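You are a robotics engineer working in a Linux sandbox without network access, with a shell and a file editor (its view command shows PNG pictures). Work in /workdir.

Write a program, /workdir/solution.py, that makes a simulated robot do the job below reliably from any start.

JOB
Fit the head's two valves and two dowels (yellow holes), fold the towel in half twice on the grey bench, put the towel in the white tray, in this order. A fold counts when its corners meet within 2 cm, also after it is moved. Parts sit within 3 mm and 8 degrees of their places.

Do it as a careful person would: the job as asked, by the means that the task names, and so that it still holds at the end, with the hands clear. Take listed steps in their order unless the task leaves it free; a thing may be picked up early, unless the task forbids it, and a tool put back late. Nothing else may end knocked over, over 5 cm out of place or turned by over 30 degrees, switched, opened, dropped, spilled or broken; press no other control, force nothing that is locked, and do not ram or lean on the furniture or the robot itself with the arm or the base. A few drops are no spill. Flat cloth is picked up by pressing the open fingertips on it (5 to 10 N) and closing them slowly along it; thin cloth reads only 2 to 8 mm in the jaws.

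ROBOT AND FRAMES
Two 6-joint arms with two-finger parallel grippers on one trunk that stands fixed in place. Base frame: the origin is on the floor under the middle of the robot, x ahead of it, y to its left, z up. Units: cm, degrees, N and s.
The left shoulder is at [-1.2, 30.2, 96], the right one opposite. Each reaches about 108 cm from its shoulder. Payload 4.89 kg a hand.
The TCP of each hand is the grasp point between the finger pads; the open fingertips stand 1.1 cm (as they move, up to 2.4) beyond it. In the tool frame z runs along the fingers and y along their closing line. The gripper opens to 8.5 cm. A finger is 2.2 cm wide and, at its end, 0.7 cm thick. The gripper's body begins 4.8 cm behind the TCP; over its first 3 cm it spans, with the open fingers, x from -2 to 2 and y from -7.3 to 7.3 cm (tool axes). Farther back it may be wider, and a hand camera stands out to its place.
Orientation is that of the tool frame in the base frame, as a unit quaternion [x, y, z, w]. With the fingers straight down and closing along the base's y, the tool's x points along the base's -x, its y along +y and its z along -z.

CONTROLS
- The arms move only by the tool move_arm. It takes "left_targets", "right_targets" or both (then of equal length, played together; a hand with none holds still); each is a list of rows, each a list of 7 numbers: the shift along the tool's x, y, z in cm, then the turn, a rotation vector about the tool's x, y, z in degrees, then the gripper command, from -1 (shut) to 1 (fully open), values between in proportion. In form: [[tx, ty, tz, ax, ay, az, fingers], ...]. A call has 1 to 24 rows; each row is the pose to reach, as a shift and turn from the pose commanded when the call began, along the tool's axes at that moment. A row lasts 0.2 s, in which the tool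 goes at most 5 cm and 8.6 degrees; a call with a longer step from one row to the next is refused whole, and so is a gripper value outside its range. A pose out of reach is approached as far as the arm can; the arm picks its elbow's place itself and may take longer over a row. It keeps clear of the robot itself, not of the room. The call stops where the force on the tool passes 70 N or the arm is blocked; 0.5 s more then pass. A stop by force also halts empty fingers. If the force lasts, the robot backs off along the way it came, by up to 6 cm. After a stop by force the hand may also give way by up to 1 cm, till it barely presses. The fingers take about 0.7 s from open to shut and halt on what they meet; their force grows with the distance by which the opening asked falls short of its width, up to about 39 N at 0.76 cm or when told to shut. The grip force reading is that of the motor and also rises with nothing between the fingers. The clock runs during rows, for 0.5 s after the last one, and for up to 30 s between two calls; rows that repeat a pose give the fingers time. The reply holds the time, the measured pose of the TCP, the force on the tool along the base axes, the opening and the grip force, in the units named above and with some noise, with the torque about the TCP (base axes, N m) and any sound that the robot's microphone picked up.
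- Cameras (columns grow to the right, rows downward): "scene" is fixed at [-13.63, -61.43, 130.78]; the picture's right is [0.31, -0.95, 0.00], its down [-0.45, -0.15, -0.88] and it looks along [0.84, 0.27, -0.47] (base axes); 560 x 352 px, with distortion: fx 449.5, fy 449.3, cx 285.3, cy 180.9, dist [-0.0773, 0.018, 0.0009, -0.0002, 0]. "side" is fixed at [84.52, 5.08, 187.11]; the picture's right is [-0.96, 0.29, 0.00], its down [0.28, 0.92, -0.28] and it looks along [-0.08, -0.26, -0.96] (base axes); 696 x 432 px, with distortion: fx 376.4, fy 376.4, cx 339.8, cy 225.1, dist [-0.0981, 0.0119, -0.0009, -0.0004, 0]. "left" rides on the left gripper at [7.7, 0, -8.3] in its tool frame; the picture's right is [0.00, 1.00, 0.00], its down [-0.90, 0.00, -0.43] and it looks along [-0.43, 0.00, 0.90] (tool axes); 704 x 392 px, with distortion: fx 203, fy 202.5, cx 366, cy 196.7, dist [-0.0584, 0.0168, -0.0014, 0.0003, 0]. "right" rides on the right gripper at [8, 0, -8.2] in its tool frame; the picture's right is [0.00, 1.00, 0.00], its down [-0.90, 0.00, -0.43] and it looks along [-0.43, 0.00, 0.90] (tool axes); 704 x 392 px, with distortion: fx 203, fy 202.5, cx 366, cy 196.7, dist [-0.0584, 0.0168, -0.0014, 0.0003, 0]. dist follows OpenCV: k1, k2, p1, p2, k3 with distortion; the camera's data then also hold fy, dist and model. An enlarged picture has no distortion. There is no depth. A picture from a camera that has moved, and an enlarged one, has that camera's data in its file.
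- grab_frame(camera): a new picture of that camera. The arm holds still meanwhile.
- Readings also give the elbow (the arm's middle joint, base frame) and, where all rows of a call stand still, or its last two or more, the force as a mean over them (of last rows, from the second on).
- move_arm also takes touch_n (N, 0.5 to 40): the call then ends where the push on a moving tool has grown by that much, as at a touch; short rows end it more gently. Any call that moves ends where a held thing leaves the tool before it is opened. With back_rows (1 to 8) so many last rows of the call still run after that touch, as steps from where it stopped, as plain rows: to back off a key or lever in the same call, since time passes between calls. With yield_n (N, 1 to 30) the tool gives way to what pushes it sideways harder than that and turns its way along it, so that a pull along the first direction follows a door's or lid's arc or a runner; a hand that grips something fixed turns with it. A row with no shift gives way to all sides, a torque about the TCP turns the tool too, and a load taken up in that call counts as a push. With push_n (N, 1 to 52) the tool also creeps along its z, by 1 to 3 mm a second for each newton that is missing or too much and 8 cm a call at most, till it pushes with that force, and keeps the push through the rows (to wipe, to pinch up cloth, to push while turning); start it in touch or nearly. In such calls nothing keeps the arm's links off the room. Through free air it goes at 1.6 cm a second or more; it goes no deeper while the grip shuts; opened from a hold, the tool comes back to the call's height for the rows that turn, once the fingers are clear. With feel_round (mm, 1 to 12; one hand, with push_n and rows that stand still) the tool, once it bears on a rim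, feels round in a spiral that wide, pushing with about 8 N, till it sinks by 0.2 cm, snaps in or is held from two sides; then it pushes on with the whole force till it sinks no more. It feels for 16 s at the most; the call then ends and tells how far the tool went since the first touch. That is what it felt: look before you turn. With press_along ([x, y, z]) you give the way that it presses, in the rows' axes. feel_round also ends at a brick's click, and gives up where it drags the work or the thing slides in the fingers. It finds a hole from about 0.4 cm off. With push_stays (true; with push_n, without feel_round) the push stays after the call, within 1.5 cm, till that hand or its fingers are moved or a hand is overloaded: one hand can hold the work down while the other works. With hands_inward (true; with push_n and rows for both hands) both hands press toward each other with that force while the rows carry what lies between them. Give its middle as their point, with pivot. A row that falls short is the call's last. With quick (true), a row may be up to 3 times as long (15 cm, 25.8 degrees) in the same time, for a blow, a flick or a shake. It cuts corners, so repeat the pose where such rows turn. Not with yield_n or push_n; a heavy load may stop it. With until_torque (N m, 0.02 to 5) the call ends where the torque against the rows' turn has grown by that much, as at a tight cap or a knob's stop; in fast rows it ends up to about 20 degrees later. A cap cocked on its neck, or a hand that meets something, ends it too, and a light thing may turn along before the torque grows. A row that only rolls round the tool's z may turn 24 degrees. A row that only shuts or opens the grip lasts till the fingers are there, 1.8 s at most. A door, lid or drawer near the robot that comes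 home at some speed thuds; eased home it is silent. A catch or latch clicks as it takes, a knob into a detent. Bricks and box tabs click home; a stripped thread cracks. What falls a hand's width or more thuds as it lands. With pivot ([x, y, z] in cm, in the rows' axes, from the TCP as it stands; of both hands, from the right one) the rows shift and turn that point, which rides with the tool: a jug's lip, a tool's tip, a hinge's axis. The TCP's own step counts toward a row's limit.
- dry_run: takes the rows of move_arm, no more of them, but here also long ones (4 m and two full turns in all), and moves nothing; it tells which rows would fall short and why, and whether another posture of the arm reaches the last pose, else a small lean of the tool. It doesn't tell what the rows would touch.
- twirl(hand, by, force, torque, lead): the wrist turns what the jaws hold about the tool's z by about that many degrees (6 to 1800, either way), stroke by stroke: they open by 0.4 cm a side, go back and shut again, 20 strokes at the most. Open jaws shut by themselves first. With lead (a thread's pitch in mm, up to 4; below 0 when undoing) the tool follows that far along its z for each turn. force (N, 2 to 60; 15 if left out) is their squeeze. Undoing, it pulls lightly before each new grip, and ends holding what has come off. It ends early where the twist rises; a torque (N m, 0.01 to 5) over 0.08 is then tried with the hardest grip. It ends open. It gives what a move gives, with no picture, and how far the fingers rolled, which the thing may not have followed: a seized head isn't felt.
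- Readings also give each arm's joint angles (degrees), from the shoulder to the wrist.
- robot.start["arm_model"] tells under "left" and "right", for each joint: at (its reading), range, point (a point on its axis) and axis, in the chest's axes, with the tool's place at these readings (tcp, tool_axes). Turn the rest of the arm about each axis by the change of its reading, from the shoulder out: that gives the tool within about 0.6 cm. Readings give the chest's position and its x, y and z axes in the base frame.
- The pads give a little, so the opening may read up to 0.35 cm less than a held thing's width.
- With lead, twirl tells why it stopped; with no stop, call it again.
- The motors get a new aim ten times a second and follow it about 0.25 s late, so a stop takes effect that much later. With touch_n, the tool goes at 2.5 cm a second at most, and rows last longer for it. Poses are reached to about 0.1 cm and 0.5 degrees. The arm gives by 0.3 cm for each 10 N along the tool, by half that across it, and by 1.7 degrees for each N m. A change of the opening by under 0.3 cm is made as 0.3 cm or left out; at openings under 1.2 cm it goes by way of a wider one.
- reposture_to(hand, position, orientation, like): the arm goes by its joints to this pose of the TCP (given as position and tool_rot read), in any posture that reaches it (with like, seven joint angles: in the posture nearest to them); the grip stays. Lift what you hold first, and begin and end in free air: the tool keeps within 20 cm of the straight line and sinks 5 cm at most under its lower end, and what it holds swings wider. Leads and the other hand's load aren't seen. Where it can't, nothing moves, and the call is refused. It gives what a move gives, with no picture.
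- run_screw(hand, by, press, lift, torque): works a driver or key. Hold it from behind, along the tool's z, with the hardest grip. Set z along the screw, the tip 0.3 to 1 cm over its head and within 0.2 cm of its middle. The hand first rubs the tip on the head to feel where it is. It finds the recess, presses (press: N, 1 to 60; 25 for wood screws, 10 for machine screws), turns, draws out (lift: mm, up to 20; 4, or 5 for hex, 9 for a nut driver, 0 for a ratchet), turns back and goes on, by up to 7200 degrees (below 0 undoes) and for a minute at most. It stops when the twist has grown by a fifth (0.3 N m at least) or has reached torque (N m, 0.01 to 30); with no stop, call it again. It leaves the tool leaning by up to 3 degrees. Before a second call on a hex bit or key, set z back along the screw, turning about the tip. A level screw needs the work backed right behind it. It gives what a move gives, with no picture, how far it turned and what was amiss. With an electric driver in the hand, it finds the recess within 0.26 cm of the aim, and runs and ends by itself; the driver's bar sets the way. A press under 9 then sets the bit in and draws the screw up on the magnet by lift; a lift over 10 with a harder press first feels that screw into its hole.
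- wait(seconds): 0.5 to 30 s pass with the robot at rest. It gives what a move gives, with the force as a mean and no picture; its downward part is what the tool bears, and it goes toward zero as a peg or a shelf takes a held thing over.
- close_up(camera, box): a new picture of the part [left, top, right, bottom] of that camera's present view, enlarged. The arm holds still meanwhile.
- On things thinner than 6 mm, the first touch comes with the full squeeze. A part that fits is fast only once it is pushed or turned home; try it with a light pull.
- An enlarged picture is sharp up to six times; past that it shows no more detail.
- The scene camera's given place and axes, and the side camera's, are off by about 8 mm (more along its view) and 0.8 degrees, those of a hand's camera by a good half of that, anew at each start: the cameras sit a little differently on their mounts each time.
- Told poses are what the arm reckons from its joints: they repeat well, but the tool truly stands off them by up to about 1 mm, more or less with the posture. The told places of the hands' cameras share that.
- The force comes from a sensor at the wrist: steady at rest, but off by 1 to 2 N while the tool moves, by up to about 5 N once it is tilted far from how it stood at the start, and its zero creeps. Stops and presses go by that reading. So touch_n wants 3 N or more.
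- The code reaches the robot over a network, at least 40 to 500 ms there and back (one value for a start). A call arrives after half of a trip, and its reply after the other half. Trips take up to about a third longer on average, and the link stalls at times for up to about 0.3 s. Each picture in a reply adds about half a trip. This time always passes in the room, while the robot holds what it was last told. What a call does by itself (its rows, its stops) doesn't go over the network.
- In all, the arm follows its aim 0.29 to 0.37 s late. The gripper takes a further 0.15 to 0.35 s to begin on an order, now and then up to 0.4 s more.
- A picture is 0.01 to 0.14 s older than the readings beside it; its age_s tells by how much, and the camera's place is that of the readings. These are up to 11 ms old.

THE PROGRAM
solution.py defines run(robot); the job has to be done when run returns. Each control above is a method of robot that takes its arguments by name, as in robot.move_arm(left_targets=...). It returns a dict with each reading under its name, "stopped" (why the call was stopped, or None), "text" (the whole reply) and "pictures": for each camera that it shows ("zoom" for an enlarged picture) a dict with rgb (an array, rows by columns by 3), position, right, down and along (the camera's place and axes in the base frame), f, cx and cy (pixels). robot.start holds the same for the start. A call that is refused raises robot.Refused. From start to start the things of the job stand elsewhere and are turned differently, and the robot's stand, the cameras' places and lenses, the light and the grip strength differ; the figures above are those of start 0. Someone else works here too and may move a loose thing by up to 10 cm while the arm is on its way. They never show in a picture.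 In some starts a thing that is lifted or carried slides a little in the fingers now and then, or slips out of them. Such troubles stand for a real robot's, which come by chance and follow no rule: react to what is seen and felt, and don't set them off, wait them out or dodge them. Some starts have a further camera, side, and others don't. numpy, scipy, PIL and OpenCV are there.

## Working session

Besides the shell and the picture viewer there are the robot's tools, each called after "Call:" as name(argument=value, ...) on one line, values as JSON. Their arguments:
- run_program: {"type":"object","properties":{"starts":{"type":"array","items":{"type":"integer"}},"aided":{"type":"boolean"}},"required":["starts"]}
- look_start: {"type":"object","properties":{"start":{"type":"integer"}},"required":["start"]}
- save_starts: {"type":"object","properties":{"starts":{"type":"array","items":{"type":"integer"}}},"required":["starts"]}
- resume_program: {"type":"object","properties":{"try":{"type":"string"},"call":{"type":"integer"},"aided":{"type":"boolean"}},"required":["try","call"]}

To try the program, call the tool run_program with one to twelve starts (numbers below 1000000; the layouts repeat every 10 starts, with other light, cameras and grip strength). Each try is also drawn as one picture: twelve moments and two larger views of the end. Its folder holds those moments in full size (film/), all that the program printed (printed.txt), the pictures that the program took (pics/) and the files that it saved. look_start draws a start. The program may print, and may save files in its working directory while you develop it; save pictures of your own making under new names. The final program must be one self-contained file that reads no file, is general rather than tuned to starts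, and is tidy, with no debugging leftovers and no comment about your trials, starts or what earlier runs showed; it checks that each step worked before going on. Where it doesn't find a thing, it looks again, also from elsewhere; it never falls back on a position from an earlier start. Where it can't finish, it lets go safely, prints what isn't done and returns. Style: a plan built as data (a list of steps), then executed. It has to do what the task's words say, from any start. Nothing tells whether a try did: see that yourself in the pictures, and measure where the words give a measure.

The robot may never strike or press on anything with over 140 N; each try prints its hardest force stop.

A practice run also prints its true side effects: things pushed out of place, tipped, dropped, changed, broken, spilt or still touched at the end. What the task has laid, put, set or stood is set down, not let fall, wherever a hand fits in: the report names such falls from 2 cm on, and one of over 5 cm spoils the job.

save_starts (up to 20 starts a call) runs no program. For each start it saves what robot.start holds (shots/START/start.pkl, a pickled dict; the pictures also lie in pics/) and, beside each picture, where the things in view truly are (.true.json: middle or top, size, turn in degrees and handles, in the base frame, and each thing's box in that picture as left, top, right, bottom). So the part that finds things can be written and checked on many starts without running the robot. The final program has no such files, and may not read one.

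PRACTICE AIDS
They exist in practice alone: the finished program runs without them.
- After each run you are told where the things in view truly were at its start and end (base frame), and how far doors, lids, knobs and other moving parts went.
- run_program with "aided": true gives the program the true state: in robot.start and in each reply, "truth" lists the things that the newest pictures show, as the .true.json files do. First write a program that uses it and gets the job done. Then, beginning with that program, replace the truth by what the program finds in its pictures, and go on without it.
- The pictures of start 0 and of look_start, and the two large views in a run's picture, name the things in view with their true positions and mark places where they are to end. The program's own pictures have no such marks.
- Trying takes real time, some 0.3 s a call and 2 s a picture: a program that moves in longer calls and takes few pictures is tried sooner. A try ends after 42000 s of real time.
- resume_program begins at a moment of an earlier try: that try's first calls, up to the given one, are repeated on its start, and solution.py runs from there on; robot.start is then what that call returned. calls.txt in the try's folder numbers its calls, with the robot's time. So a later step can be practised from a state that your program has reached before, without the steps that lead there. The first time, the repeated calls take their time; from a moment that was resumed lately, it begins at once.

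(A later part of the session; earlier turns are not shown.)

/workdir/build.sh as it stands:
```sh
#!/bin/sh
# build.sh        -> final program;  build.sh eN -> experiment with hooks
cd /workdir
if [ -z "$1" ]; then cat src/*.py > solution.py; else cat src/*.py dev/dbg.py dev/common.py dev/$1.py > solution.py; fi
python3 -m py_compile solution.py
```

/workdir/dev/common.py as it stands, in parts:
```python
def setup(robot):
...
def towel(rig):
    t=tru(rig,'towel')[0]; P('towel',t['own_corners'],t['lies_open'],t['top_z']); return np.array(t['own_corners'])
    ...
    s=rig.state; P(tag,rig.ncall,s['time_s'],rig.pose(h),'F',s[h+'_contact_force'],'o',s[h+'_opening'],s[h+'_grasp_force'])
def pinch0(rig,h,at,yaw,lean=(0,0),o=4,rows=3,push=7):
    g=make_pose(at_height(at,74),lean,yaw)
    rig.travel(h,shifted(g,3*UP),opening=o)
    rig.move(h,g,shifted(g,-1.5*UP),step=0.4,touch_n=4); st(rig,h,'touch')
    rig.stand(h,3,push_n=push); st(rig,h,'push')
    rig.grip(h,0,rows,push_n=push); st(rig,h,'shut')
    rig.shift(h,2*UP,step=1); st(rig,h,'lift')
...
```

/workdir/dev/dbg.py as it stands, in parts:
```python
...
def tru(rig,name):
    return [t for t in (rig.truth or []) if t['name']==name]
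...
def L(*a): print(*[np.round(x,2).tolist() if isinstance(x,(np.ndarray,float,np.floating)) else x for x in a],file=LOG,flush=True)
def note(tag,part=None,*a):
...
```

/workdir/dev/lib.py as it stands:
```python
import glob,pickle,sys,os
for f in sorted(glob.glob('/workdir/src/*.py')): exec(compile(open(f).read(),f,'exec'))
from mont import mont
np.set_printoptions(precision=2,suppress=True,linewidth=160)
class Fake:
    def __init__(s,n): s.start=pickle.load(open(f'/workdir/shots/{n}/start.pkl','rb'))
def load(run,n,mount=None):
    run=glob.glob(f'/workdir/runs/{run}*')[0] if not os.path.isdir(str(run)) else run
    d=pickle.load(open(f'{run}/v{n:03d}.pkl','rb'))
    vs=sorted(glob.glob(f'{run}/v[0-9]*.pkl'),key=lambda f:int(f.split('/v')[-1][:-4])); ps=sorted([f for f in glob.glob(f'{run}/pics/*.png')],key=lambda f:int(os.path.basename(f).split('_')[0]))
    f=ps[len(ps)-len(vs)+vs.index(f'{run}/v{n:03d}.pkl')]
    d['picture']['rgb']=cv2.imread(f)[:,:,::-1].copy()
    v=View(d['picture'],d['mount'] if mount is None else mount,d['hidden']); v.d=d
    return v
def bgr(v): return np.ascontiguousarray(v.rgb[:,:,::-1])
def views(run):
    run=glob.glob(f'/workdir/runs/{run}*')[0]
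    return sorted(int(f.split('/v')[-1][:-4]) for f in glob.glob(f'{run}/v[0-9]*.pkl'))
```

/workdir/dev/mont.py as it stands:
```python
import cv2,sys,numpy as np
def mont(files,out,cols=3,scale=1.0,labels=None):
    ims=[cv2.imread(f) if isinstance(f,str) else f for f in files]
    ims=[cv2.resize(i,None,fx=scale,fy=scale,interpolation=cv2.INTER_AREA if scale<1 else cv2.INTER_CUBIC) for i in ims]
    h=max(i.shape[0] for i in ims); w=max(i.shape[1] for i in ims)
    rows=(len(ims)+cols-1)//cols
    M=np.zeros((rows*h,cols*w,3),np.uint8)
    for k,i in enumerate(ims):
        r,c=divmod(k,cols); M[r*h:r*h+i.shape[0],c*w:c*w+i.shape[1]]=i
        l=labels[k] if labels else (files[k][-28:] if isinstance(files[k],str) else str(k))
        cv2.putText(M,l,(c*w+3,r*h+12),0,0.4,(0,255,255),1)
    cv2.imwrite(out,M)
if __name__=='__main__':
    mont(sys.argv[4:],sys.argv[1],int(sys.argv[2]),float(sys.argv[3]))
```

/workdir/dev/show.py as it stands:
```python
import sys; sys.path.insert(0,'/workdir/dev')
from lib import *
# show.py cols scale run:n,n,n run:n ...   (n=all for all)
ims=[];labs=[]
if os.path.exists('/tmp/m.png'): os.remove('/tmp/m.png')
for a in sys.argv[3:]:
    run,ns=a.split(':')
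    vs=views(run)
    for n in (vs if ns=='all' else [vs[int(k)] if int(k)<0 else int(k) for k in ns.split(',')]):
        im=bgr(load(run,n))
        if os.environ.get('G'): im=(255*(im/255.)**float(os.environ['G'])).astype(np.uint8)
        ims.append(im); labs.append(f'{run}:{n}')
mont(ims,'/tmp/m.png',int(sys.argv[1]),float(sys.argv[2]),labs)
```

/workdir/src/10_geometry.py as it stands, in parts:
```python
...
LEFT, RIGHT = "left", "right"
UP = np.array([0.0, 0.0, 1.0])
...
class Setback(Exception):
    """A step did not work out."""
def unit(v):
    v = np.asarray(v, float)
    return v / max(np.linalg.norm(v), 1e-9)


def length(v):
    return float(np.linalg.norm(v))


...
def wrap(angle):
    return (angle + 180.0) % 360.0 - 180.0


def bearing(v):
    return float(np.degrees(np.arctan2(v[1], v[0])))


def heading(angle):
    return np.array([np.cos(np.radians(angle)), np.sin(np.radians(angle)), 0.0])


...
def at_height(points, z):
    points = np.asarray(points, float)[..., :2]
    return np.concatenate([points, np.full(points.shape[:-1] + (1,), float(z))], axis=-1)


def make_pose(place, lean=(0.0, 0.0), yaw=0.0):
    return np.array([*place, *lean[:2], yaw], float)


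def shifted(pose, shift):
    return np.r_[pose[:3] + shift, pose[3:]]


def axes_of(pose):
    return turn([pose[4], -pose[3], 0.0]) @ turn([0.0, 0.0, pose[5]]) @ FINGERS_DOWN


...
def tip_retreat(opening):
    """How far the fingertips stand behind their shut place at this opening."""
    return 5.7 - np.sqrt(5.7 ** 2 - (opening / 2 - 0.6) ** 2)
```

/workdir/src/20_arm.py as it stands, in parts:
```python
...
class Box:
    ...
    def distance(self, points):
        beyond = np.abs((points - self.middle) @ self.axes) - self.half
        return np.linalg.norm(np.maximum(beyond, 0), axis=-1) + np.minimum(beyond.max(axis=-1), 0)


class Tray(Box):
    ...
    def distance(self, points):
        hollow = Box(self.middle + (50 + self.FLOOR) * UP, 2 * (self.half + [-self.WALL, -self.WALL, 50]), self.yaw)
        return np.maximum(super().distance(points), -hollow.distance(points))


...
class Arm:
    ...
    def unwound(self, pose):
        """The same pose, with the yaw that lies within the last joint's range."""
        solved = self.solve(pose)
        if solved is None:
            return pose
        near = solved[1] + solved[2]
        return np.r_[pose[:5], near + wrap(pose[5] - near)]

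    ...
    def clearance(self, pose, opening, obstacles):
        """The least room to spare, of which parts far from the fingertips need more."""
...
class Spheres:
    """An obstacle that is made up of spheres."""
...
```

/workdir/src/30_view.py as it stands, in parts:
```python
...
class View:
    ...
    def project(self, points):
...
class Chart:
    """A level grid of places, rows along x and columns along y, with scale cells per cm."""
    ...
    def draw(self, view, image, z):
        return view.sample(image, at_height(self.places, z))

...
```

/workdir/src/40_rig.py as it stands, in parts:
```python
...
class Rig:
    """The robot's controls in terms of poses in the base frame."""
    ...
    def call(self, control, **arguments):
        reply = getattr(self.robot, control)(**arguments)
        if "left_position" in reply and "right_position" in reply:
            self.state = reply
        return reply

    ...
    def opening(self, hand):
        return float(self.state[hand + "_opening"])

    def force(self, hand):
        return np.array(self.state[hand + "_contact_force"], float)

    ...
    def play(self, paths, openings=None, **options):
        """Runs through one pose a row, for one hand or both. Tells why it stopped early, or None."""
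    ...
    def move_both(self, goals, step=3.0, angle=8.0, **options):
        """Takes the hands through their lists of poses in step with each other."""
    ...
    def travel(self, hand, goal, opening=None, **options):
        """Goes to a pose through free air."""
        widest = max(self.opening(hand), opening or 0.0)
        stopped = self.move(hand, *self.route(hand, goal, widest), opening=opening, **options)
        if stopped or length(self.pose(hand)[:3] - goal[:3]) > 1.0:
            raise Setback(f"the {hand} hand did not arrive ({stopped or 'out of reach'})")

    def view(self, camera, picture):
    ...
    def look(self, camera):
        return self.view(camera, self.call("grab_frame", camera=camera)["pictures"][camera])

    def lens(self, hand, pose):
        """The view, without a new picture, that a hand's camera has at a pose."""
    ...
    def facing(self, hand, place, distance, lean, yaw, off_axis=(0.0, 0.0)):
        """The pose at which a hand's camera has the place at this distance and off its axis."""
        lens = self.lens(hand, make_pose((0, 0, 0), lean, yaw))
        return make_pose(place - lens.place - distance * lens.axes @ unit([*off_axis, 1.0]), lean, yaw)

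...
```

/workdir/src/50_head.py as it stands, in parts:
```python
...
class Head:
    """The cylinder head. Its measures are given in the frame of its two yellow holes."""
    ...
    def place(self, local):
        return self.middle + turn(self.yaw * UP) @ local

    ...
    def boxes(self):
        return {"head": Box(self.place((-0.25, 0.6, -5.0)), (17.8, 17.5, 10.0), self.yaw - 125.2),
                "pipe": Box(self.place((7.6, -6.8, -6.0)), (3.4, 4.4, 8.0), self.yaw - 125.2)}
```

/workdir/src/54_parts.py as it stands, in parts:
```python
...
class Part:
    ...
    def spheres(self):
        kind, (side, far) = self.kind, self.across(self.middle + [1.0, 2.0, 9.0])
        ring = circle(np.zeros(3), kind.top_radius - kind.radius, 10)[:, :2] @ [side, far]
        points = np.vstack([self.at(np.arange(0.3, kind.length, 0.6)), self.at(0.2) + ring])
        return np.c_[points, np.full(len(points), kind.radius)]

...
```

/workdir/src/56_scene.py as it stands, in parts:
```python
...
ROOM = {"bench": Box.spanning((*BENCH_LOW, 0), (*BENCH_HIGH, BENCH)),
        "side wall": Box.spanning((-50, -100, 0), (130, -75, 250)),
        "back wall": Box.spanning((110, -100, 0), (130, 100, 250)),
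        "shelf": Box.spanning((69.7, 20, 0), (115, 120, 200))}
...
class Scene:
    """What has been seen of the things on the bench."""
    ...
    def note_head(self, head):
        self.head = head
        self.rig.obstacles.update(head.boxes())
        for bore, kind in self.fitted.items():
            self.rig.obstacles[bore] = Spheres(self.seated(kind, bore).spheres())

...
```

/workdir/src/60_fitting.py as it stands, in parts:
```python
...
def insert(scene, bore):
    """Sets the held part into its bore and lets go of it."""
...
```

Call:
run_program(starts=[0,1,2,3,4,5,6,7,8,9], aided=true)

```text
start 0: the program ran to its end; ended at 22 s after 17 calls; force stops 0; side effects: none; picture: runs/028_start0/film.png
truly, at the start (base frame, cm): scraped cylinder head middle [69.5, -38.2, 78.0], turned -144.0 degrees; big lapped valve middle [66.7, -69.8, 73.8], turned 112.0 degrees; small lapped valve middle [75.7, -69.7, 73.7], turned 166.0 degrees; dowel sleeve middle [63.4, -57.9, 77.6], turned -94.0 degrees; dowel sleeve middle [63.1, -61.3, 77.6], turned -94.0 degrees; towel middle [84.3, -5.0, 74.8], its own corners [[82.3, -8.0, 73.1], [85.6, -15.5, 75.6], [96.4, -8.4, 73.1], [78.0, 8.6, 73.1]], 30% lying open; grey bench top [83.4, -28.8, 73.0], turned -90.0 degrees; white tray top [96.5, -58.4, 73.4], turned -89.0 degrees; valve block middle [68.0, -59.9, 75.2], turned -94.0 degrees
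truly, at the end (base frame, cm): scraped cylinder head middle [69.5, -38.2, 78.0], turned -144.0 degrees; big lapped valve middle [66.7, -69.8, 73.8], turned 112.0 degrees; small lapped valve middle [75.7, -69.7, 73.7], turned 166.0 degrees; dowel sleeve middle [63.4, -57.9, 77.6], turned -94.0 degrees; dowel sleeve middle [63.1, -61.3, 77.6], turned -94.0 degrees; towel middle [84.3, -5.0, 74.8], its own corners [[82.3, -8.0, 73.1], [85.6, -15.5, 75.6], [96.4, -8.4, 73.1], [78.0, 8.6, 73.1]], 30% lying open; grey bench top [83.4, -28.8, 73.0], turned -90.0 degrees; white tray top [96.5, -58.4, 73.4], turned -89.0 degrees
the right hand has no room at [ 88. -10. 104.]
the right hand has no room at [ 77.   5. 104.]

start 1: the program ran to its end; ended at 23 s after 17 calls; force stops 0; side effects: none; picture: runs/028_start1/film.png
truly, at the start (base frame, cm): scraped cylinder head middle [69.0, -43.2, 78.0], turned 30.0 degrees; big lapped valve middle [77.9, -66.5, 73.8], turned 117.0 degrees; small lapped valve middle [64.7, -70.2, 73.7], turned 1.0 degrees; dowel sleeve middle [63.5, -61.9, 77.6], turned -124.0 degrees; dowel sleeve middle [61.6, -64.7, 77.6], turned -124.0 degrees; towel middle [80.6, -11.6, 74.8], its own corners [[75.5, -13.7, 73.1], [86.4, -21.8, 76.5], [88.4, -14.0, 73.1], [75.3, 2.6, 73.1]], 31% lying open; grey bench top [83.4, -28.8, 73.0], turned -90.0 degrees; white tray top [96.6, -51.7, 73.4], turned -88.0 degrees; valve block middle [66.5, -66.1, 75.2], turned -124.0 degrees
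truly, at the end (base frame, cm): scraped cylinder head middle [69.0, -43.2, 78.0], turned 30.0 degrees; big lapped valve middle [77.9, -66.5, 73.8], turned 117.0 degrees; small lapped valve middle [64.7, -70.2, 73.7], turned 1.0 degrees; dowel sleeve middle [63.5, -61.9, 77.6], turned -124.0 degrees; dowel sleeve middle [61.6, -64.7, 77.6], turned -124.0 degrees; towel middle [80.6, -11.6, 74.8], its own corners [[75.5, -13.7, 73.1], [86.4, -21.8, 76.5], [88.4, -14.0, 73.1], [75.3, 2.6, 73.1]], 31% lying open; grey bench top [83.4, -28.8, 73.0], turned -90.0 degrees; white tray top [96.6, -51.7, 73.4], turned -88.0 degrees
the right hand has no room at [ 88. -11. 105.]
the right hand has no room at [ 77.   6. 105.]

start 2: the program ran to its end; ended at 27 s after 17 calls; force stops 0; side effects: none; picture: runs/028_start2/film.png
truly, at the start (base frame, cm): scraped cylinder head middle [67.6, -44.4, 78.0], turned 116.0 degrees; big lapped valve middle [80.9, -67.0, 73.8], turned -42.0 degrees; small lapped valve middle [57.9, -70.1, 73.4], turned 103.0 degrees; dowel sleeve middle [69.0, -61.5, 77.6], turned -89.0 degrees; dowel sleeve middle [69.1, -64.9, 77.6], turned -89.0 degrees; towel middle [80.0, -12.6, 75.0], its own corners [[78.7, -17.0, 73.1], [86.2, -21.5, 74.8], [89.7, -5.8, 73.1], [68.3, 0.0, 73.1]], 33% lying open; grey bench top [83.4, -28.8, 73.0], turned -90.0 degrees; white tray top [95.7, -53.8, 73.4], turned -90.0 degrees; valve block middle [73.8, -63.1, 75.2], turned -89.0 degrees
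truly, at the end (base frame, cm): scraped cylinder head middle [67.6, -44.4, 78.0], turned 116.0 degrees; big lapped valve middle [80.9, -67.0, 73.8], turned -42.0 degrees; small lapped valve middle [57.9, -70.1, 73.4], turned 103.0 degrees; dowel sleeve middle [69.0, -61.5, 77.6], turned -89.0 degrees; dowel sleeve middle [69.1, -64.9, 77.6], turned -89.0 degrees; towel middle [80.0, -12.6, 75.0], its own corners [[78.7, -17.0, 73.1], [86.2, -21.5, 74.8], [89.7, -5.8, 73.1], [68.3, 0.0, 73.1]], 33% lying open; grey bench top [83.4, -28.8, 73.0], turned -90.0 degrees; white tray top [95.7, -53.8, 73.4], turned -90.0 degrees
the right hand has no room at [ 88. -10. 104.]
the right hand has no room at [ 76.   5. 104.]

start 3: the program ran to its end; ended at 23 s after 17 calls; force stops 0; side effects: none; picture: runs/028_start3/film.png
truly, at the start (base frame, cm): scraped cylinder head middle [72.7, -37.9, 78.0], turned -70.0 degrees; big lapped valve middle [72.6, -72.2, 73.8], turned -55.0 degrees; small lapped valve middle [71.4, -58.5, 73.7], turned 133.0 degrees; dowel sleeve middle [61.5, -53.4, 77.6], turned -90.0 degrees; dowel sleeve middle [61.5, -56.8, 77.6], turned -90.0 degrees; towel middle [77.8, -14.3, 74.7], its own corners [[75.9, -19.8, 73.1], [87.4, -20.1, 76.1], [87.9, -2.1, 73.5], [63.0, -10.3, 73.1]], 34% lying open; grey bench top [83.5, -28.8, 73.0], turned -90.0 degrees; white tray top [95.7, -53.8, 73.4], turned -90.0 degrees; valve block middle [66.3, -55.1, 75.2], turned -90.0 degrees
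truly, at the end (base frame, cm): scraped cylinder head middle [72.7, -37.9, 78.0], turned -70.0 degrees; big lapped valve middle [72.6, -72.2, 73.8], turned -55.0 degrees; small lapped valve middle [71.4, -58.5, 73.7], turned 133.0 degrees; dowel sleeve middle [61.5, -53.4, 77.6], turned -90.0 degrees; dowel sleeve middle [61.5, -56.8, 77.6], turned -90.0 degrees; towel middle [77.8, -14.3, 74.7], its own corners [[75.9, -19.8, 73.1], [87.4, -20.1, 76.1], [87.9, -2.1, 73.5], [63.0, -10.3, 73.1]], 34% lying open; grey bench top [83.5, -28.8, 73.0], turned -90.0 degrees; white tray top [95.7, -53.8, 73.4], turned -90.0 degrees
the right hand has no room at [ 89. -10. 104.]
the right hand has no room at [ 77.   6. 105.]

start 4: the program ran to its end; ended at 25 s after 17 calls; force stops 0; side effects: none; picture: runs/028_start4/film.png
truly, at the start (base frame, cm): scraped cylinder head middle [68.7, -32.7, 78.0], turned 25.0 degrees; big lapped valve middle [78.5, -69.7, 73.8], turned 129.0 degrees; small lapped valve middle [70.9, -66.8, 73.7], turned -114.0 degrees; dowel sleeve middle [66.5, -54.1, 77.6], turned -72.0 degrees; dowel sleeve middle [67.5, -57.3, 77.6], turned -72.0 degrees; towel middle [80.1, -4.1, 75.0], its own corners [[80.7, -8.8, 73.1], [91.7, -9.0, 76.1], [86.3, 2.3, 73.1], [65.4, 0.1, 73.1]], 32% lying open; grey bench top [83.4, -28.8, 73.0], turned -90.0 degrees; white tray top [96.7, -55.9, 73.4], turned -91.0 degrees; valve block middle [71.6, -54.3, 75.2], turned -72.0 degrees
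truly, at the end (base frame, cm): scraped cylinder head middle [68.7, -32.7, 78.0], turned 25.0 degrees; big lapped valve middle [78.5, -69.7, 73.8], turned 129.0 degrees; small lapped valve middle [70.9, -66.8, 73.7], turned -114.0 degrees; dowel sleeve middle [66.5, -54.1, 77.6], turned -72.0 degrees; dowel sleeve middle [67.5, -57.3, 77.6], turned -72.0 degrees; towel middle [80.1, -4.1, 75.0], its own corners [[80.7, -8.8, 73.1], [91.7, -9.0, 76.1], [86.3, 2.3, 73.1], [65.4, 0.1, 73.1]], 32% lying open; grey bench top [83.4, -28.8, 73.0], turned -90.0 degrees; white tray top [96.7, -55.9, 73.4], turned -91.0 degrees
the right hand has no room at [ 88. -11. 104.]
the right hand has no room at [ 77.   5. 104.]

start 5: the program ran to its end; ended at 24 s after 17 calls; force stops 0; side effects: none; picture: runs/028_start5/film.png
truly, at the start (base frame, cm): scraped cylinder head middle [75.7, -48.3, 78.0], turned -90.0 degrees; big lapped valve middle [60.9, -47.3, 73.8], turned -162.0 degrees; small lapped valve middle [92.4, -68.5, 73.7], turned -175.0 degrees; dowel sleeve middle [64.6, -63.1, 77.6], turned -101.0 degrees; dowel sleeve middle [63.9, -66.5, 77.6], turned -101.0 degrees; towel middle [83.0, -3.6, 74.7], its own corners [[80.9, -6.7, 73.1], [88.9, -13.1, 75.4], [98.5, -2.0, 73.2], [74.7, 9.6, 73.1]], 31% lying open; grey bench top [83.4, -28.8, 73.0], turned -90.0 degrees; white tray top [95.9, -47.5, 73.4], turned -90.0 degrees; valve block middle [69.0, -65.7, 75.2], turned -101.0 degrees
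truly, at the end (base frame, cm): scraped cylinder head middle [75.7, -48.3, 78.0], turned -90.0 degrees; big lapped valve middle [60.9, -47.3, 73.8], turned -162.0 degrees; small lapped valve middle [92.4, -68.5, 73.7], turned -175.0 degrees; dowel sleeve middle [64.6, -63.1, 77.6], turned -101.0 degrees; dowel sleeve middle [63.9, -66.5, 77.6], turned -101.0 degrees; towel middle [83.0, -3.6, 74.7], its own corners [[80.9, -6.7, 73.1], [88.9, -13.1, 75.4], [98.5, -2.0, 73.2], [74.7, 9.6, 73.1]], 31% lying open; grey bench top [83.4, -28.8, 73.0], turned -90.0 degrees; white tray top [95.9, -47.5, 73.4], turned -90.0 degrees
the right hand has no room at [ 89. -11. 103.]
the right hand has no room at [ 78.   4. 104.]

start 6: the program ran to its end; ended at 23 s after 17 calls; force stops 0; side effects: none; picture: runs/028_start6/film.png
truly, at the start (base frame, cm): scraped cylinder head middle [70.4, -42.0, 78.0], turned -14.0 degrees; big lapped valve middle [76.3, -59.1, 73.8], turned -70.0 degrees; small lapped valve middle [62.7, -59.8, 73.7], turned 86.0 degrees; dowel sleeve middle [68.7, -65.1, 77.6], turned -93.0 degrees; dowel sleeve middle [68.5, -68.5, 77.6], turned -93.0 degrees; towel middle [76.1, -12.8, 74.9], its own corners [[75.7, -16.2, 73.1], [83.9, -20.7, 75.8], [84.2, -5.9, 73.1], [63.2, -5.2, 73.1]], 29% lying open; grey bench top [83.5, -28.8, 73.0], turned -90.0 degrees; white tray top [94.6, -52.8, 73.4], turned -91.0 degrees
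truly, at the end (base frame, cm): scraped cylinder head middle [70.4, -42.0, 78.0], turned -14.0 degrees; big lapped valve middle [76.3, -59.1, 73.8], turned -70.0 degrees; small lapped valve middle [62.7, -59.8, 73.7], turned 86.0 degrees; dowel sleeve middle [68.7, -65.1, 77.6], turned -93.0 degrees; dowel sleeve middle [68.5, -68.5, 77.6], turned -93.0 degrees; towel middle [76.1, -12.8, 74.9], its own corners [[75.7, -16.2, 73.1], [83.9, -20.7, 75.8], [84.2, -5.9, 73.1], [63.2, -5.2, 73.1]], 29% lying open; grey bench top [83.5, -28.8, 73.0], turned -90.0 degrees; white tray top [94.6, -52.8, 73.4], turned -91.0 degrees
the right hand has no room at [ 88. -11. 104.]
the right hand has no room at [ 77.   5. 105.]

start 7: the program ran to its end; ended at 25 s after 17 calls; force stops 0; side effects: none; picture: runs/028_start7/film.png
truly, at the start (base frame, cm): scraped cylinder head middle [69.0, -36.9, 78.0], turned 57.0 degrees; big lapped valve middle [82.4, -61.4, 73.8], turned 4.0 degrees; small lapped valve middle [69.1, -55.0, 73.7], turned -34.0 degrees; dowel sleeve middle [64.0, -64.8, 77.6], turned -79.0 degrees; dowel sleeve middle [64.6, -68.1, 77.6], turned -79.0 degrees; towel middle [85.4, -5.6, 74.7], its own corners [[84.4, -10.0, 73.1], [90.6, -15.5, 75.3], [91.8, -2.9, 73.4], [73.1, 5.1, 73.1]], 33% lying open; grey bench top [83.4, -28.8, 73.0], turned -90.0 degrees; white tray top [97.1, -55.2, 73.4], turned -90.0 degrees
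truly, at the end (base frame, cm): scraped cylinder head middle [69.0, -36.9, 78.0], turned 57.0 degrees; big lapped valve middle [82.4, -61.4, 73.8], turned 4.0 degrees; small lapped valve middle [69.1, -55.0, 73.7], turned -34.0 degrees; dowel sleeve middle [64.0, -64.8, 77.6], turned -79.0 degrees; dowel sleeve middle [64.6, -68.1, 77.6], turned -79.0 degrees; towel middle [85.4, -5.6, 74.7], its own corners [[84.4, -10.0, 73.1], [90.6, -15.5, 75.3], [91.8, -2.9, 73.4], [73.1, 5.1, 73.1]], 33% lying open; grey bench top [83.4, -28.8, 73.0], turned -90.0 degrees; white tray top [97.1, -55.2, 73.4], turned -90.0 degrees
the right hand has no room at [ 89. -10. 105.]
the right hand has no room at [ 77.   6. 104.]

start 8: the program ran to its end; ended at 23 s after 17 calls; force stops 0; side effects: none; picture: runs/028_start8/film.png
truly, at the start (base frame, cm): scraped cylinder head middle [71.2, -43.4, 78.0], turned -162.0 degrees; big lapped valve middle [63.7, -71.4, 73.8], turned 120.0 degrees; small lapped valve middle [57.3, -61.9, 73.3], turned 70.0 degrees; dowel sleeve middle [71.7, -60.0, 77.6], turned -95.0 degrees; dowel sleeve middle [71.4, -63.4, 77.6], turned -95.0 degrees; towel middle [72.9, -8.4, 74.8], its own corners [[71.3, -12.4, 73.1], [81.4, -16.8, 75.7], [85.6, -1.4, 73.1], [61.6, 1.9, 73.1]], 33% lying open; grey bench top [83.4, -28.8, 73.0], turned -90.0 degrees; white tray top [96.8, -51.6, 73.4], turned -92.0 degrees
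truly, at the end (base frame, cm): scraped cylinder head middle [71.2, -43.4, 78.0], turned -162.0 degrees; big lapped valve middle [63.7, -71.4, 73.8], turned 120.0 degrees; small lapped valve middle [57.3, -61.9, 73.3], turned 70.0 degrees; dowel sleeve middle [71.7, -60.0, 77.6], turned -95.0 degrees; dowel sleeve middle [71.4, -63.4, 77.6], turned -95.0 degrees; towel middle [72.9, -8.4, 74.8], its own corners [[71.3, -12.4, 73.1], [81.4, -16.8, 75.7], [85.6, -1.4, 73.1], [61.6, 1.9, 73.1]], 33% lying open; grey bench top [83.4, -28.8, 73.0], turned -90.0 degrees; white tray top [96.8, -51.6, 73.4], turned -92.0 degrees
the right hand has no room at [ 88. -10. 103.]
the right hand has no room at [ 77.   5. 103.]

start 9: the program ran to its end; ended at 24 s after 17 calls; force stops 0; side effects: none; picture: runs/028_start9/film.png
truly, at the start (base frame, cm): scraped cylinder head middle [68.0, -43.0, 78.0], turned 64.0 degrees; big lapped valve middle [67.8, -70.5, 73.8], turned -82.0 degrees; small lapped valve middle [78.0, -64.7, 73.7], turned 173.0 degrees; dowel sleeve middle [64.4, -61.2, 77.6], turned -82.0 degrees; dowel sleeve middle [64.8, -64.6, 77.6], turned -82.0 degrees; towel middle [79.3, -6.9, 74.7], its own corners [[78.3, -9.4, 73.1], [84.6, -16.0, 75.9], [92.5, -3.9, 73.1], [70.6, 5.3, 73.1]], 31% lying open; grey bench top [83.4, -28.8, 73.0], turned -90.0 degrees; white tray top [96.1, -48.6, 73.4], turned -89.0 degrees; valve block middle [69.3, -62.3, 75.2], turned -82.0 degrees
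truly, at the end (base frame, cm): scraped cylinder head middle [68.0, -43.0, 78.0], turned 64.0 degrees; big lapped valve middle [67.8, -70.5, 73.8], turned -82.0 degrees; small lapped valve middle [78.0, -64.7, 73.7], turned 173.0 degrees; dowel sleeve middle [64.4, -61.2, 77.6], turned -82.0 degrees; dowel sleeve middle [64.8, -64.6, 77.6], turned -82.0 degrees; towel middle [79.3, -6.9, 74.7], its own corners [[78.3, -9.4, 73.1], [84.6, -16.0, 75.9], [92.5, -3.9, 73.1], [70.6, 5.3, 73.1]], 31% lying open; grey bench top [83.4, -28.8, 73.0], turned -90.0 degrees; white tray top [96.1, -48.6, 73.4], turned -89.0 degrees
the right hand has no room at [ 88. -11. 104.]
the right hand has no room at [ 77.   5. 104.]
```

```bash
cd /workdir/dev && cat > /tmp/h.py <<'E'
import sys; sys.path.insert(0,'/workdir/dev')
from lib import *
rig=Rig(Fake(3)); rig.obstacles.update(ROOM)
things=list(ROOM.values())+[Spheres(rig.arms[LEFT].spheres(make_pose((42,22,100)),0))]
c=np.array([77,-5,73.])
for lean in ((25,5),(15,-10),(20,-15),(0,25),(0,30),(-5,25),(0,0),(0,8),(8,0),(5,12)):
    print(lean,[(yaw,round(rig.arms[RIGHT].clearance(rig.arms[RIGHT].unwound(p:=rig.facing(RIGHT,c,44,lean,yaw,(0,-0.3))),0,things)),rig.lens(RIGHT,p).place[:2].round().astype(int).tolist()) for yaw in (0,-45,-90,90,170)])
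cal={}
ims=[]
for s in range(10):
    cal[s]=pickle.load(open(f'/workdir/runs/028_start{s}/cal.pkl','rb'))
    v=load(f'028_start{s}',17); ch=Chart((55,-28),(103,18),8)
    ims.append(np.ascontiguousarray(ch.draw(v,bgr(v),73.2)[::-1,::-1]))
pickle.dump(cal,open('/workdir/dev/cal028.pkl','wb'))
mont([(255*(i/255.)**0.7).astype(np.uint8) for i in ims],'/tmp/m.png',5,1.0,[str(s) for s in range(10)])
E
python3 /tmp/h.py
```

```text
(25, 5) [(0, 21, [53, -9]), (-45, 18, [54, -4]), (-90, 19, [58, -2]), (90, 20, [59, -15]), (170, 21, [65, -10])]
(15, -10) [(0, 10, [59, 2]), (-45, 11, [61, 7]), (-90, 8, [66, 9]), (90, 10, [66, -4]), (170, 11, [72, 1])]
(20, -15) [(0, 7, [56, 6]), (-45, 7, [58, 10]), (-90, 6, [63, 13]), (90, 6, [62, 0]), (170, 6, [68, 5])]
(0, 25) [(0, 24, [70, -23]), (-45, 24, [72, -19]), (-90, 24, [77, -17]), (90, 24, [77, -29]), (170, -100, [84, -24])]
(0, 30) [(0, 22, [70, -27]), (-45, 21, [72, -23]), (-90, 21, [77, -21]), (90, 22, [77, -33]), (170, -100, [84, -28])]
(-5, 25) [(0, 20, [74, -24]), (-45, 21, [76, -19]), (-90, 22, [81, -17]), (90, 21, [81, -29]), (170, -100, [87, -24])]
(0, 0) [(0, 17, [70, -5]), (-45, 16, [72, 0]), (-90, 15, [77, 2]), (90, 17, [77, -12]), (170, 17, [84, -6])]
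(0, 8) [(0, 23, [70, -11]), (-45, 23, [72, -6]), (-90, 21, [77, -4]), (90, 23, [77, -18]), (170, 23, [84, -12])]
(8, 0) [(0, 17, [64, -5]), (-45, 17, [66, 0]), (-90, 15, [71, 2]), (90, 17, [71, -12]), (170, 17, [77, -6])]
(5, 12) [(0, 26, [67, -14]), (-45, 26, [68, -9]), (-90, 24, [73, -7]), (90, 26, [73, -21]), (170, 26, [80, -15])]
```

View /tmp/m.png

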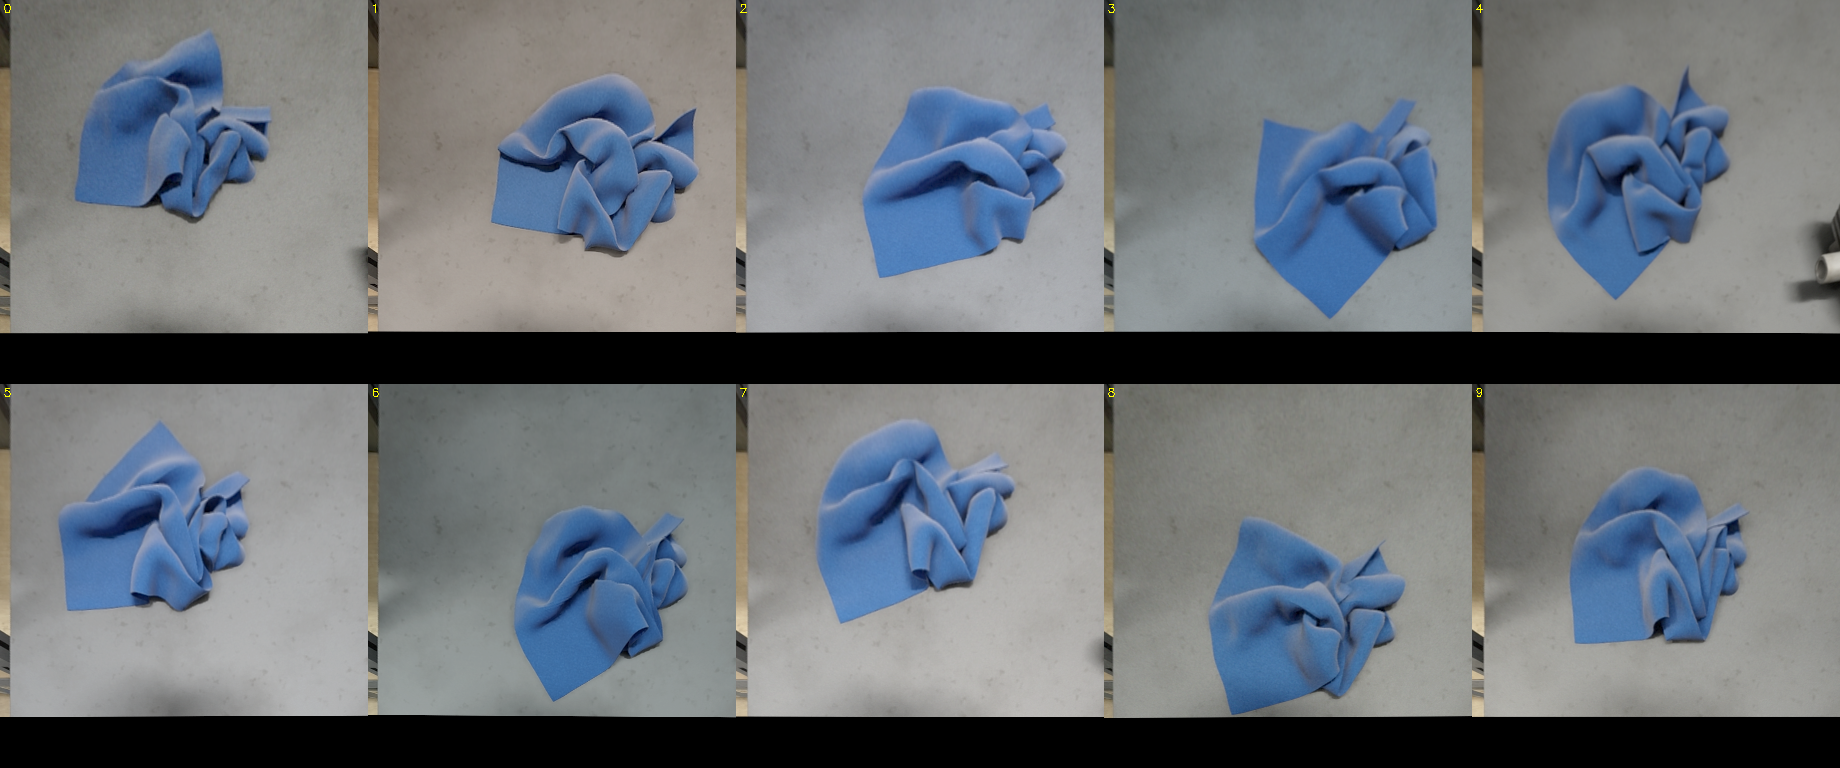

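```bash
cd /workdir && cat > src/80_folding.py <<'E'
# ---------------------------------------------------------------- handling cloth

Pinch = namedtuple("Pinch", "opening inset push hem")
TOP_LAYER = Pinch(4.0, 2.8, 7, 4.7)
TWO_LAYERS = Pinch(7.0, 2.0, 7, 5.0)
LEAN_STEPS = np.array(list(itertools.product((0, -5, 5, -12, 12), repeat=2)), float)


def arms_apart(rig, poses, opening):
    """The room between the two arms; a hand with no pose stays where it is."""
    left, right = (rig.arms[hand].spheres(poses.get(hand, rig.pose(hand)), opening) for hand in (LEFT, RIGHT))
    return float((Spheres(left).distance(right[:, :3]) - right[:, 3]).min())


def pinch_poses(rig, spots, opening, twists):
    """The most upright poses in which the hands pinch with a level closing line, or None.

    Each spot is a place and the bearing, across the closing line, on which the camera is wished.
    """
    things = [thing for name, thing in rig.obstacles.items() if name != "bench"]
    options = []
    for hand, (place, outward) in spots.items():
        arm, found = rig.arms[hand], []
        for twist, pitch in itertools.product(twists, range(-36, 37, 4)):
            pose = arm.unwound(make_pose(place, pitch * heading(outward + twist), outward + twist - 180))
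            if all(arm.clearance(shifted(pose, rise * UP), opening, things) > 0.8 for rise in (0.0, 7.0)) \
                    and arm.clearance(shifted(pose, 2.0 * UP), opening, [ROOM["bench"]]) > 1.2:
                found.append((abs(pitch) + 0.6 * abs(wrap(2 * twist) / 2) + 10 * (abs(twist) > 90), pose))
        options.append(found)
    for choice in sorted(itertools.product(*options), key=lambda choice: sum(cost ** 2 for cost, _ in choice)):
        poses = {hand: pose for hand, (_, pose) in zip(spots, choice)}
        if arms_apart(rig, poses, opening) > 2.5:
            return poses
    return None


def pinch_up(rig, poses, pinch):
    """Presses the open fingertips on the cloth and closes them slowly."""
    def backed(distance):
        return {hand: shifted(pose, 1.1 * abs(axes_of(pose)[2, 0]) * UP
                              + (tip_retreat(pinch.opening) - distance) * axes_of(pose)[:, 2])
                for hand, pose in poses.items()}

    def press(widths):
        rig.play({hand: [rig.pose(hand)] * len(widths) for hand in poses}, dict.fromkeys(poses, widths),
                 push_n=pinch.push)

    low = backed(1.2)
    for hand in sorted(poses, key=lambda hand: -poses[hand][0]):
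        rig.travel(hand, shifted(low[hand], 5.0 * UP), opening=pinch.opening)
    rig.move_both({hand: [pose] for hand, pose in low.items()}, step=0.5, touch_n=5)
    press([pinch.opening] * 7)
    note("pressed", None, *[(h, rig.pose(h)[2] + tip_retreat(pinch.opening), rig.force(h)) for h in poses])
    press(np.linspace(pinch.opening, 0.0, 5)[1:])
    note("pinched", None, *[(h, rig.pose(h)[2], rig.force(h), rig.opening(h)) for h in poses])


class Grasp:
    """One hand or both on an edge of the towel.

    A station is [x, y, z, body, span]: the place between the fingertips, the bearing from the edge
    to the rest of the towel, and how far the hands are apart.
    """

    def __init__(self, rig, poses, body):
        self.rig, self.poses = rig, poses
        places = [pose[:3] for pose in poses.values()]
        middle, bar = np.mean(places, axis=0), places[-1] - places[0]
        if len(poses) == 2:
            body += wrap(2 * (bearing(bar) + 90 - body)) / 2
        self.station = np.array([*middle, body, length(bar[:2])])
        self.sides = {hand: np.sign((pose[:3] - middle) @ heading(body + 90)) for hand, pose in poses.items()}

    def plan(self, stations, step):
        """The hands' poses along the stations, leaning no more than gives them room, or None."""
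        things = [thing for name, thing in self.rig.obstacles.items() if name != "bench"]
        poses, last, path = dict(self.poses), self.station, []
        for end in stations:
            count = int(np.ceil(max(length(end[:3] - last[:3]) / step, abs(end[3] - last[3]) / 10, 1)))
            for station in np.linspace(last, end, count + 1)[1:]:
                for hand, side in self.sides.items():
                    arm, other = self.rig.arms[hand], LEFT if hand == RIGHT else RIGHT
                    place = station[:3] + side * station[4] / 2 * heading(station[3] + 90)
                    beside = self.rig.arms[other].spheres(poses.get(other, self.rig.pose(other)), 0.0)
                    near = things + [Spheres(beside + [0, 0, 0, 0.5])]
                    choices = [make_pose(place, lean, poses[hand][5] + station[3] - last[3])
                               for lean in poses[hand][3:5] + LEAN_STEPS if length(lean) < 50]
                    rooms = np.array([arm.clearance(pose, 2.0, near) for pose in choices])
                    best = np.argmax(-np.exp(-np.maximum(rooms, -5) / 1.5) - [0.008 * length(pose[3:5]) for pose in choices])
                    if rooms[best] < 0.5:
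                        return None
                    poses[hand] = choices[best]
                path.append(dict(poses))
                last = station
        return path

    def go(self, *stations, step=1.5, **options):
        path = self.plan(stations, 2 * step)
        if path is None:
            raise Setback("the hands have no room to carry the towel")
        stopped = self.rig.move_both({hand: [poses[hand] for poses in path] for hand in self.sides},
                                     step=step + 0.01, **options)
        self.poses, self.station = path[-1], stations[-1]
        return stopped


E
cat > /tmp/h.py <<'E'
import sys; sys.path.insert(0,'/workdir/dev')
from lib import *
import time
cal=pickle.load(open('/workdir/dev/cal028.pkl','rb'))
rig=Rig(Fake(3)); rig.obstacles.update(ROOM); rig.obstacles.update(Head(cal[4][0]).boxes())
def trial(mid,body,W,Lt,pinch,dest,db):
    b=heading(body); s=1 if heading(body+90)@heading(110)>0 else -1
    spots={h:(at_height(mid,73.2)+pinch.inset*b+k*(W/2-2.3)*heading(body+90),body+k*90) for h,k in ((LEFT,s),(RIGHT,-s))}
    t=time.time(); poses=pinch_poses(rig,spots,pinch.opening,(0,))
    print(mid,body,'->',dest,db,poses and [p[3:].round().tolist() for p in poses.values()],end=' ')
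    if not poses: print(); return
    g=Grasp(rig,poses,body); w=g.station[4]; up=Lt/2-pinch.hem
    S=lambda u,h:np.array([*(at_height(dest,73+h)+u*heading(db)),db,w])
    path=g.plan([g.station+[0,0,10,0,0],S(0,Lt-pinch.hem+3),S(Lt/2+.25*up,.85*up),S(Lt/2-.5*up,.8*up),S(pinch.hem,1.2)],3)
    print(round(time.time()-t,2),path and [[round(length(p[h][3:5])) for p in path[::4]] for h in poses])
for y in (3,6,9,12): trial((76,y),-90,29.3,39.5,TOP_LAYER,(76,y),-90)
trial((76,6),-90,29.3,39.5,TOP_LAYER,(78,6),-105)
trial((78,6),-105,29.3,39.5,TOP_LAYER,(74,6),-90)
for y in (-6,-4,-1,2): trial((61.3,y),0,19.75,29.3,TWO_LAYERS,(63,y),0)
E
python3 /tmp/h.py
```

```text
(76, 3) -90 -> (76, 3) -90 [[4.0, 0.0, 0.0], [4.0, 0.0, 180.0]] 0.52 [[9, 6, 4, 4, 13, 14, 17, 9, 5], [4, 6, 20, 29, 17, 4, 20, 5, 1]]
(76, 6) -90 -> (76, 6) -90 [[8.0, 0.0, 0.0], [8.0, 0.0, 180.0]] 0.53 [[14, 4, 4, 4, 8, 15, 18, 8, 4], [9, 15, 22, 33, 24, 6, 10, 2, 10]]
(76, 9) -90 -> (76, 9) -90 [[8.0, 0.0, -0.0], [12.0, 0.0, 180.0]] 0.54 [[18, 2, 2, 2, 2, 13, 11, 6, 6], [14, 18, 25, 32, 25, 7, 5, 2, 5]]
(76, 12) -90 -> (76, 12) -90 [[12.0, 0.0, 0.0], [16.0, 0.0, 180.0]] 0.54 [[27, 2, 3, 3, 2, 9, 10, 5, 5], [16, 23, 29, 34, 29, 13, 2, 7, 13]]
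(76, 6) -90 -> (78, 6) -105 [[8.0, 0.0, 0.0], [8.0, 0.0, 180.0]] 0.57 [[14, 4, 4, 4, 4, 4, 4, 4, 4], [9, 15, 22, 27, 16, 5, 2, 2, 2]]
(78, 6) -105 -> (74, 6) -90 [[-0.0, 0.0, -15.0], [8.0, -2.0, 165.0]] 0.53 [[7, 5, 0, 0, 7, 11, 7, 5, 5], [8, 13, 15, 26, 20, 4, 12, 3, 4]]
(61.3, -6) 0 -> (63, -6) 0 [[-0.0, -4.0, -90.0], [-0.0, 4.0, 90.0]] 0.48 [[16, 11, 11, 15, 32, 33, 16], [1, 4, 4, 4, 1, 6, 8]]
(61.3, -4) 0 -> (63, -4) 0 [[-0.0, -4.0, -90.0], [-0.0, 4.0, 90.0]] 0.48 [[9, 14, 14, 11, 30, 30, 13], [4, 4, 4, 10, 4, 6, 1]]
(61.3, -1) 0 -> (63, -1) 0 [[-0.0, -4.0, -90.0], [-0.0, 4.0, 90.0]] 0.48 [[10, 6, 6, 12, 32, 32, 16], [4, 14, 14, 20, 13, 13, 16]]
(61.3, 2) 0 -> (63, 2) 0 [[-0.0, -4.0, -90.0], [-0.0, 4.0, 90.0]] 0.48 [[10, 5, 5, 34, 44, 34, 22], [9, 19, 19, 6, 10, 17, 28]]
```

```bash
cd /workdir && python3 - <<'E'
import pickle,numpy as np
cal=pickle.load(open('dev/cal028.pkl','rb'))
s=open('dev/common.py').read()
s=s[:s.index('def pinch0')]+'''
CAL=%r
def resumed(robot,n=3):
    rig=setup(robot); rig.obstacles={}
    for h in (LEFT,RIGHT):
        if rig.opening(h)<1.5: rig.asked[h]=0.0
    scene=Scene(rig); rig.mounts[RIGHT]=np.array(CAL[n][1]); scene.note_head(Head(np.array(CAL[n][0])))
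    return rig,scene
def tw(rig,tag=''):
    t=tru(rig,'towel')[0]; C=np.array(t['own_corners']); L('  TOWEL',tag,C,t['lies_open'],t['top_z']); return C
def peek(rig,tag,at,r=14,cams=('scene',)):
    for c in cams:
        if c in (LEFT,RIGHT): rig.look(c); continue
        if c not in PEEK: PEEK[c]=rig.look(c)
        p=PEEK[c].project(np.array(at,float)); k=r*PEEK[c].focal[0]/length(at-PEEK[c].place)
        rig.view(c,rig.call('close_up',camera=c,box=[max(0,int(v)) for v in (*(p-[k*1.4,k]),*(p+[k*1.4,k]))])['pictures']['zoom'])
    return tw(rig,tag)
PEEK={}
'''%{k:(v[0].round(3).tolist(),v[1].round(3).tolist()) for k,v in cal.items()}
open('dev/common.py','w').write(s)
E
cat > dev/e23.py <<'E'
def run(robot):
    rig,scene=resumed(robot); rig.look('side'); C=tw(rig); K=np.array(tru(rig,'towel')[0]['corners'])
    nl=at_height(K[np.argmax(-K[:,0]+K[:,1])],73.2); fl=at_height((C[0]+C[3])/2,73.2)
    u=unit(fl-nl); body=bearing(u)-90; b=heading(body); pinch=TWO_LAYERS
    rig.travel(LEFT,make_pose((50,8,90),(0,0),0))
    poses=pinch_poses(rig,{LEFT:(nl+pinch.inset*b+3.0*u,body-90),RIGHT:(fl+pinch.inset*b-2.3*u,body+90)},pinch.opening,(0,))
    pinch_up(rig,poses,pinch); at=(75,-3,78)
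    peek(rig,'pinched',at,cams=(LEFT,RIGHT,'scene'))
    g=Grasp(rig,{h:rig.pose(h) for h in poses},body); w=g.station[4]; Lt=29.3; up=Lt/2-pinch.hem; db=-90
    S=lambda u,h,dest=(75,4):np.array([*(at_height(dest,73+h)+u*heading(db)),db,w])
    g.go(g.station+[0,-4,10,0,0],S(0,Lt-pinch.hem+3)); peek(rig,'hang',(75,3,87),18,cams=(LEFT,RIGHT,'scene'))
    g.go(S(Lt/2+.25*up,.85*up)); C=peek(rig,'turn',at,cams=(LEFT,RIGHT,'scene'))
    L(tru(rig,'towel')[0]['corners'],rig.ncall)
    dest=(75,(C[1,1]+C[2,1])/2)
    g.go(S(Lt/2-.5*up,.8*up,dest),S(pinch.hem,1.5,dest)); peek(rig,'down',at,cams=(LEFT,RIGHT,'scene'))
    rig.play({h:[rig.pose(h)]*2 for h in poses},{h:[5,5] for h in poses})
    g.go(S(pinch.hem,9,dest)); peek(rig,'free',at,cams=(LEFT,RIGHT,'scene')); L(tru(rig,'towel')[0]['corners'],rig.ncall)
E
./build.sh e23
```

```text
(no output)
```

Call:
resume_program(try="008_start3", call=33, aided=true)

```text
start 3: the program ran to its end; ended at 108 s after 31 calls; force stops 0; side effects: none; picture: runs/029_start3/film.png
truly, at the start (base frame, cm): scraped cylinder head middle [72.7, -37.9, 78.0], turned -70.0 degrees; big lapped valve middle [72.6, -72.2, 73.8], turned -55.0 degrees; small lapped valve middle [71.4, -58.5, 73.7], turned 133.0 degrees; dowel sleeve middle [61.5, -53.4, 77.6], turned -90.0 degrees; dowel sleeve middle [61.5, -56.8, 77.6], turned -90.0 degrees; towel middle [77.8, -14.3, 74.7], its own corners [[75.9, -19.8, 73.1], [87.4, -20.1, 76.1], [87.9, -2.1, 73.5], [63.0, -10.3, 73.1]], 34% lying open; grey bench top [83.5, -28.8, 73.0], turned -90.0 degrees; white tray top [95.7, -53.8, 73.4], turned -90.0 degrees; valve block middle [66.3, -55.1, 75.2], turned -90.0 degrees
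truly, at the end (base frame, cm): scraped cylinder head middle [72.7, -37.9, 78.0], turned -70.0 degrees; big lapped valve middle [72.6, -72.2, 73.8], turned -55.0 degrees; small lapped valve middle [71.4, -58.5, 73.7], turned 133.0 degrees; dowel sleeve middle [61.5, -53.4, 77.6], turned -90.0 degrees; dowel sleeve middle [61.5, -56.8, 77.6], turned -90.0 degrees; towel middle [75.3, -2.5, 73.9], its own corners [[83.7, 0.1, 73.5], [83.2, 7.0, 73.1], [87.5, 2.4, 73.1], [84.5, 1.8, 73.3]], 26% lying open; grey bench top [83.5, -28.8, 73.0], turned -90.0 degrees; white tray top [95.7, -53.8, 73.4], turned -90.0 degrees; measuring jug middle [89.6, 37.7, 67.1], turned -91.0 degrees
```

```bash
cd /workdir/dev && cat ../runs/029*/log.txt | sed 's/np.float64//g; s/array//g' | cut -c1-230; python3 - <<'E'
from lib import *
print(views('029'))
E
```

```text
  TOWEL  [[85.3, 6.6, 73.1], [82.6, -22.6, 73.1], [82.8, -21.2, 73.3], [85.3, 7.5, 73.3]] 0.49 74.9
7 84s pressed ('left', (73.4871159012805), ([-1.2, -0.6,  7.2])) ('right', (73.2129439853703), ([-0.6, -0.7,  6.6]))
8 89s pinched ('left', (73.57097409128346), ([-1.3,  0.3,  8.9]), 0.72) ('right', (73.30001920910512), ([ 0.1, -1.4,  6.4]), 1.2)
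  TOWEL pinched [[85.2, 5.2, 73.2], [82.7, -20.0, 73.1], [83.0, -18.6, 73.3], [85.4, 6.1, 74.1]] 0.42 76.3
  TOWEL hang [[83.7, 4.4, 99.3], [84.1, 3.4, 74.4], [86.2, 3.6, 76.4], [85.0, 4.1, 100.4]] 0.06 102.9
  TOWEL turn [[83.4, -13.0, 80.3], [83.0, 6.5, 73.1], [87.0, 2.2, 73.1], [84.9, -12.9, 81.4]] 0.3 84.1
[[66.0, 1.4, 74.4], [64.8, -13.2, 80.6], [84.9, -14.2, 78.3], [87.0, 2.2, 73.1]] 20
  TOWEL down [[83.4, -0.4, 73.5], [83.1, 7.0, 73.1], [87.5, 2.4, 73.1], [85.1, -0.6, 74.3]] 0.25 77.4
  TOWEL free [[83.7, 0.1, 73.5], [83.2, 7.0, 73.1], [87.5, 2.4, 73.1], [84.5, 1.8, 73.3]] 0.26 76.9
[[65.4, 2.3, 74.6], [64.7, -8.3, 74.6], [85.4, -10.4, 73.6], [87.5, 2.4, 73.1]] 29
[1, 9, 10, 11, 12, 14, 15, 16, 18, 19, 20, 22, 23, 24, 27, 28, 29]
```

```bash
cd /workdir/dev && G=0.7 python3 show.py 3 0.65 029:9,10,12,14,15,16,18,19,20,22,23,24,27,28,29
```

```text
(no output)
```

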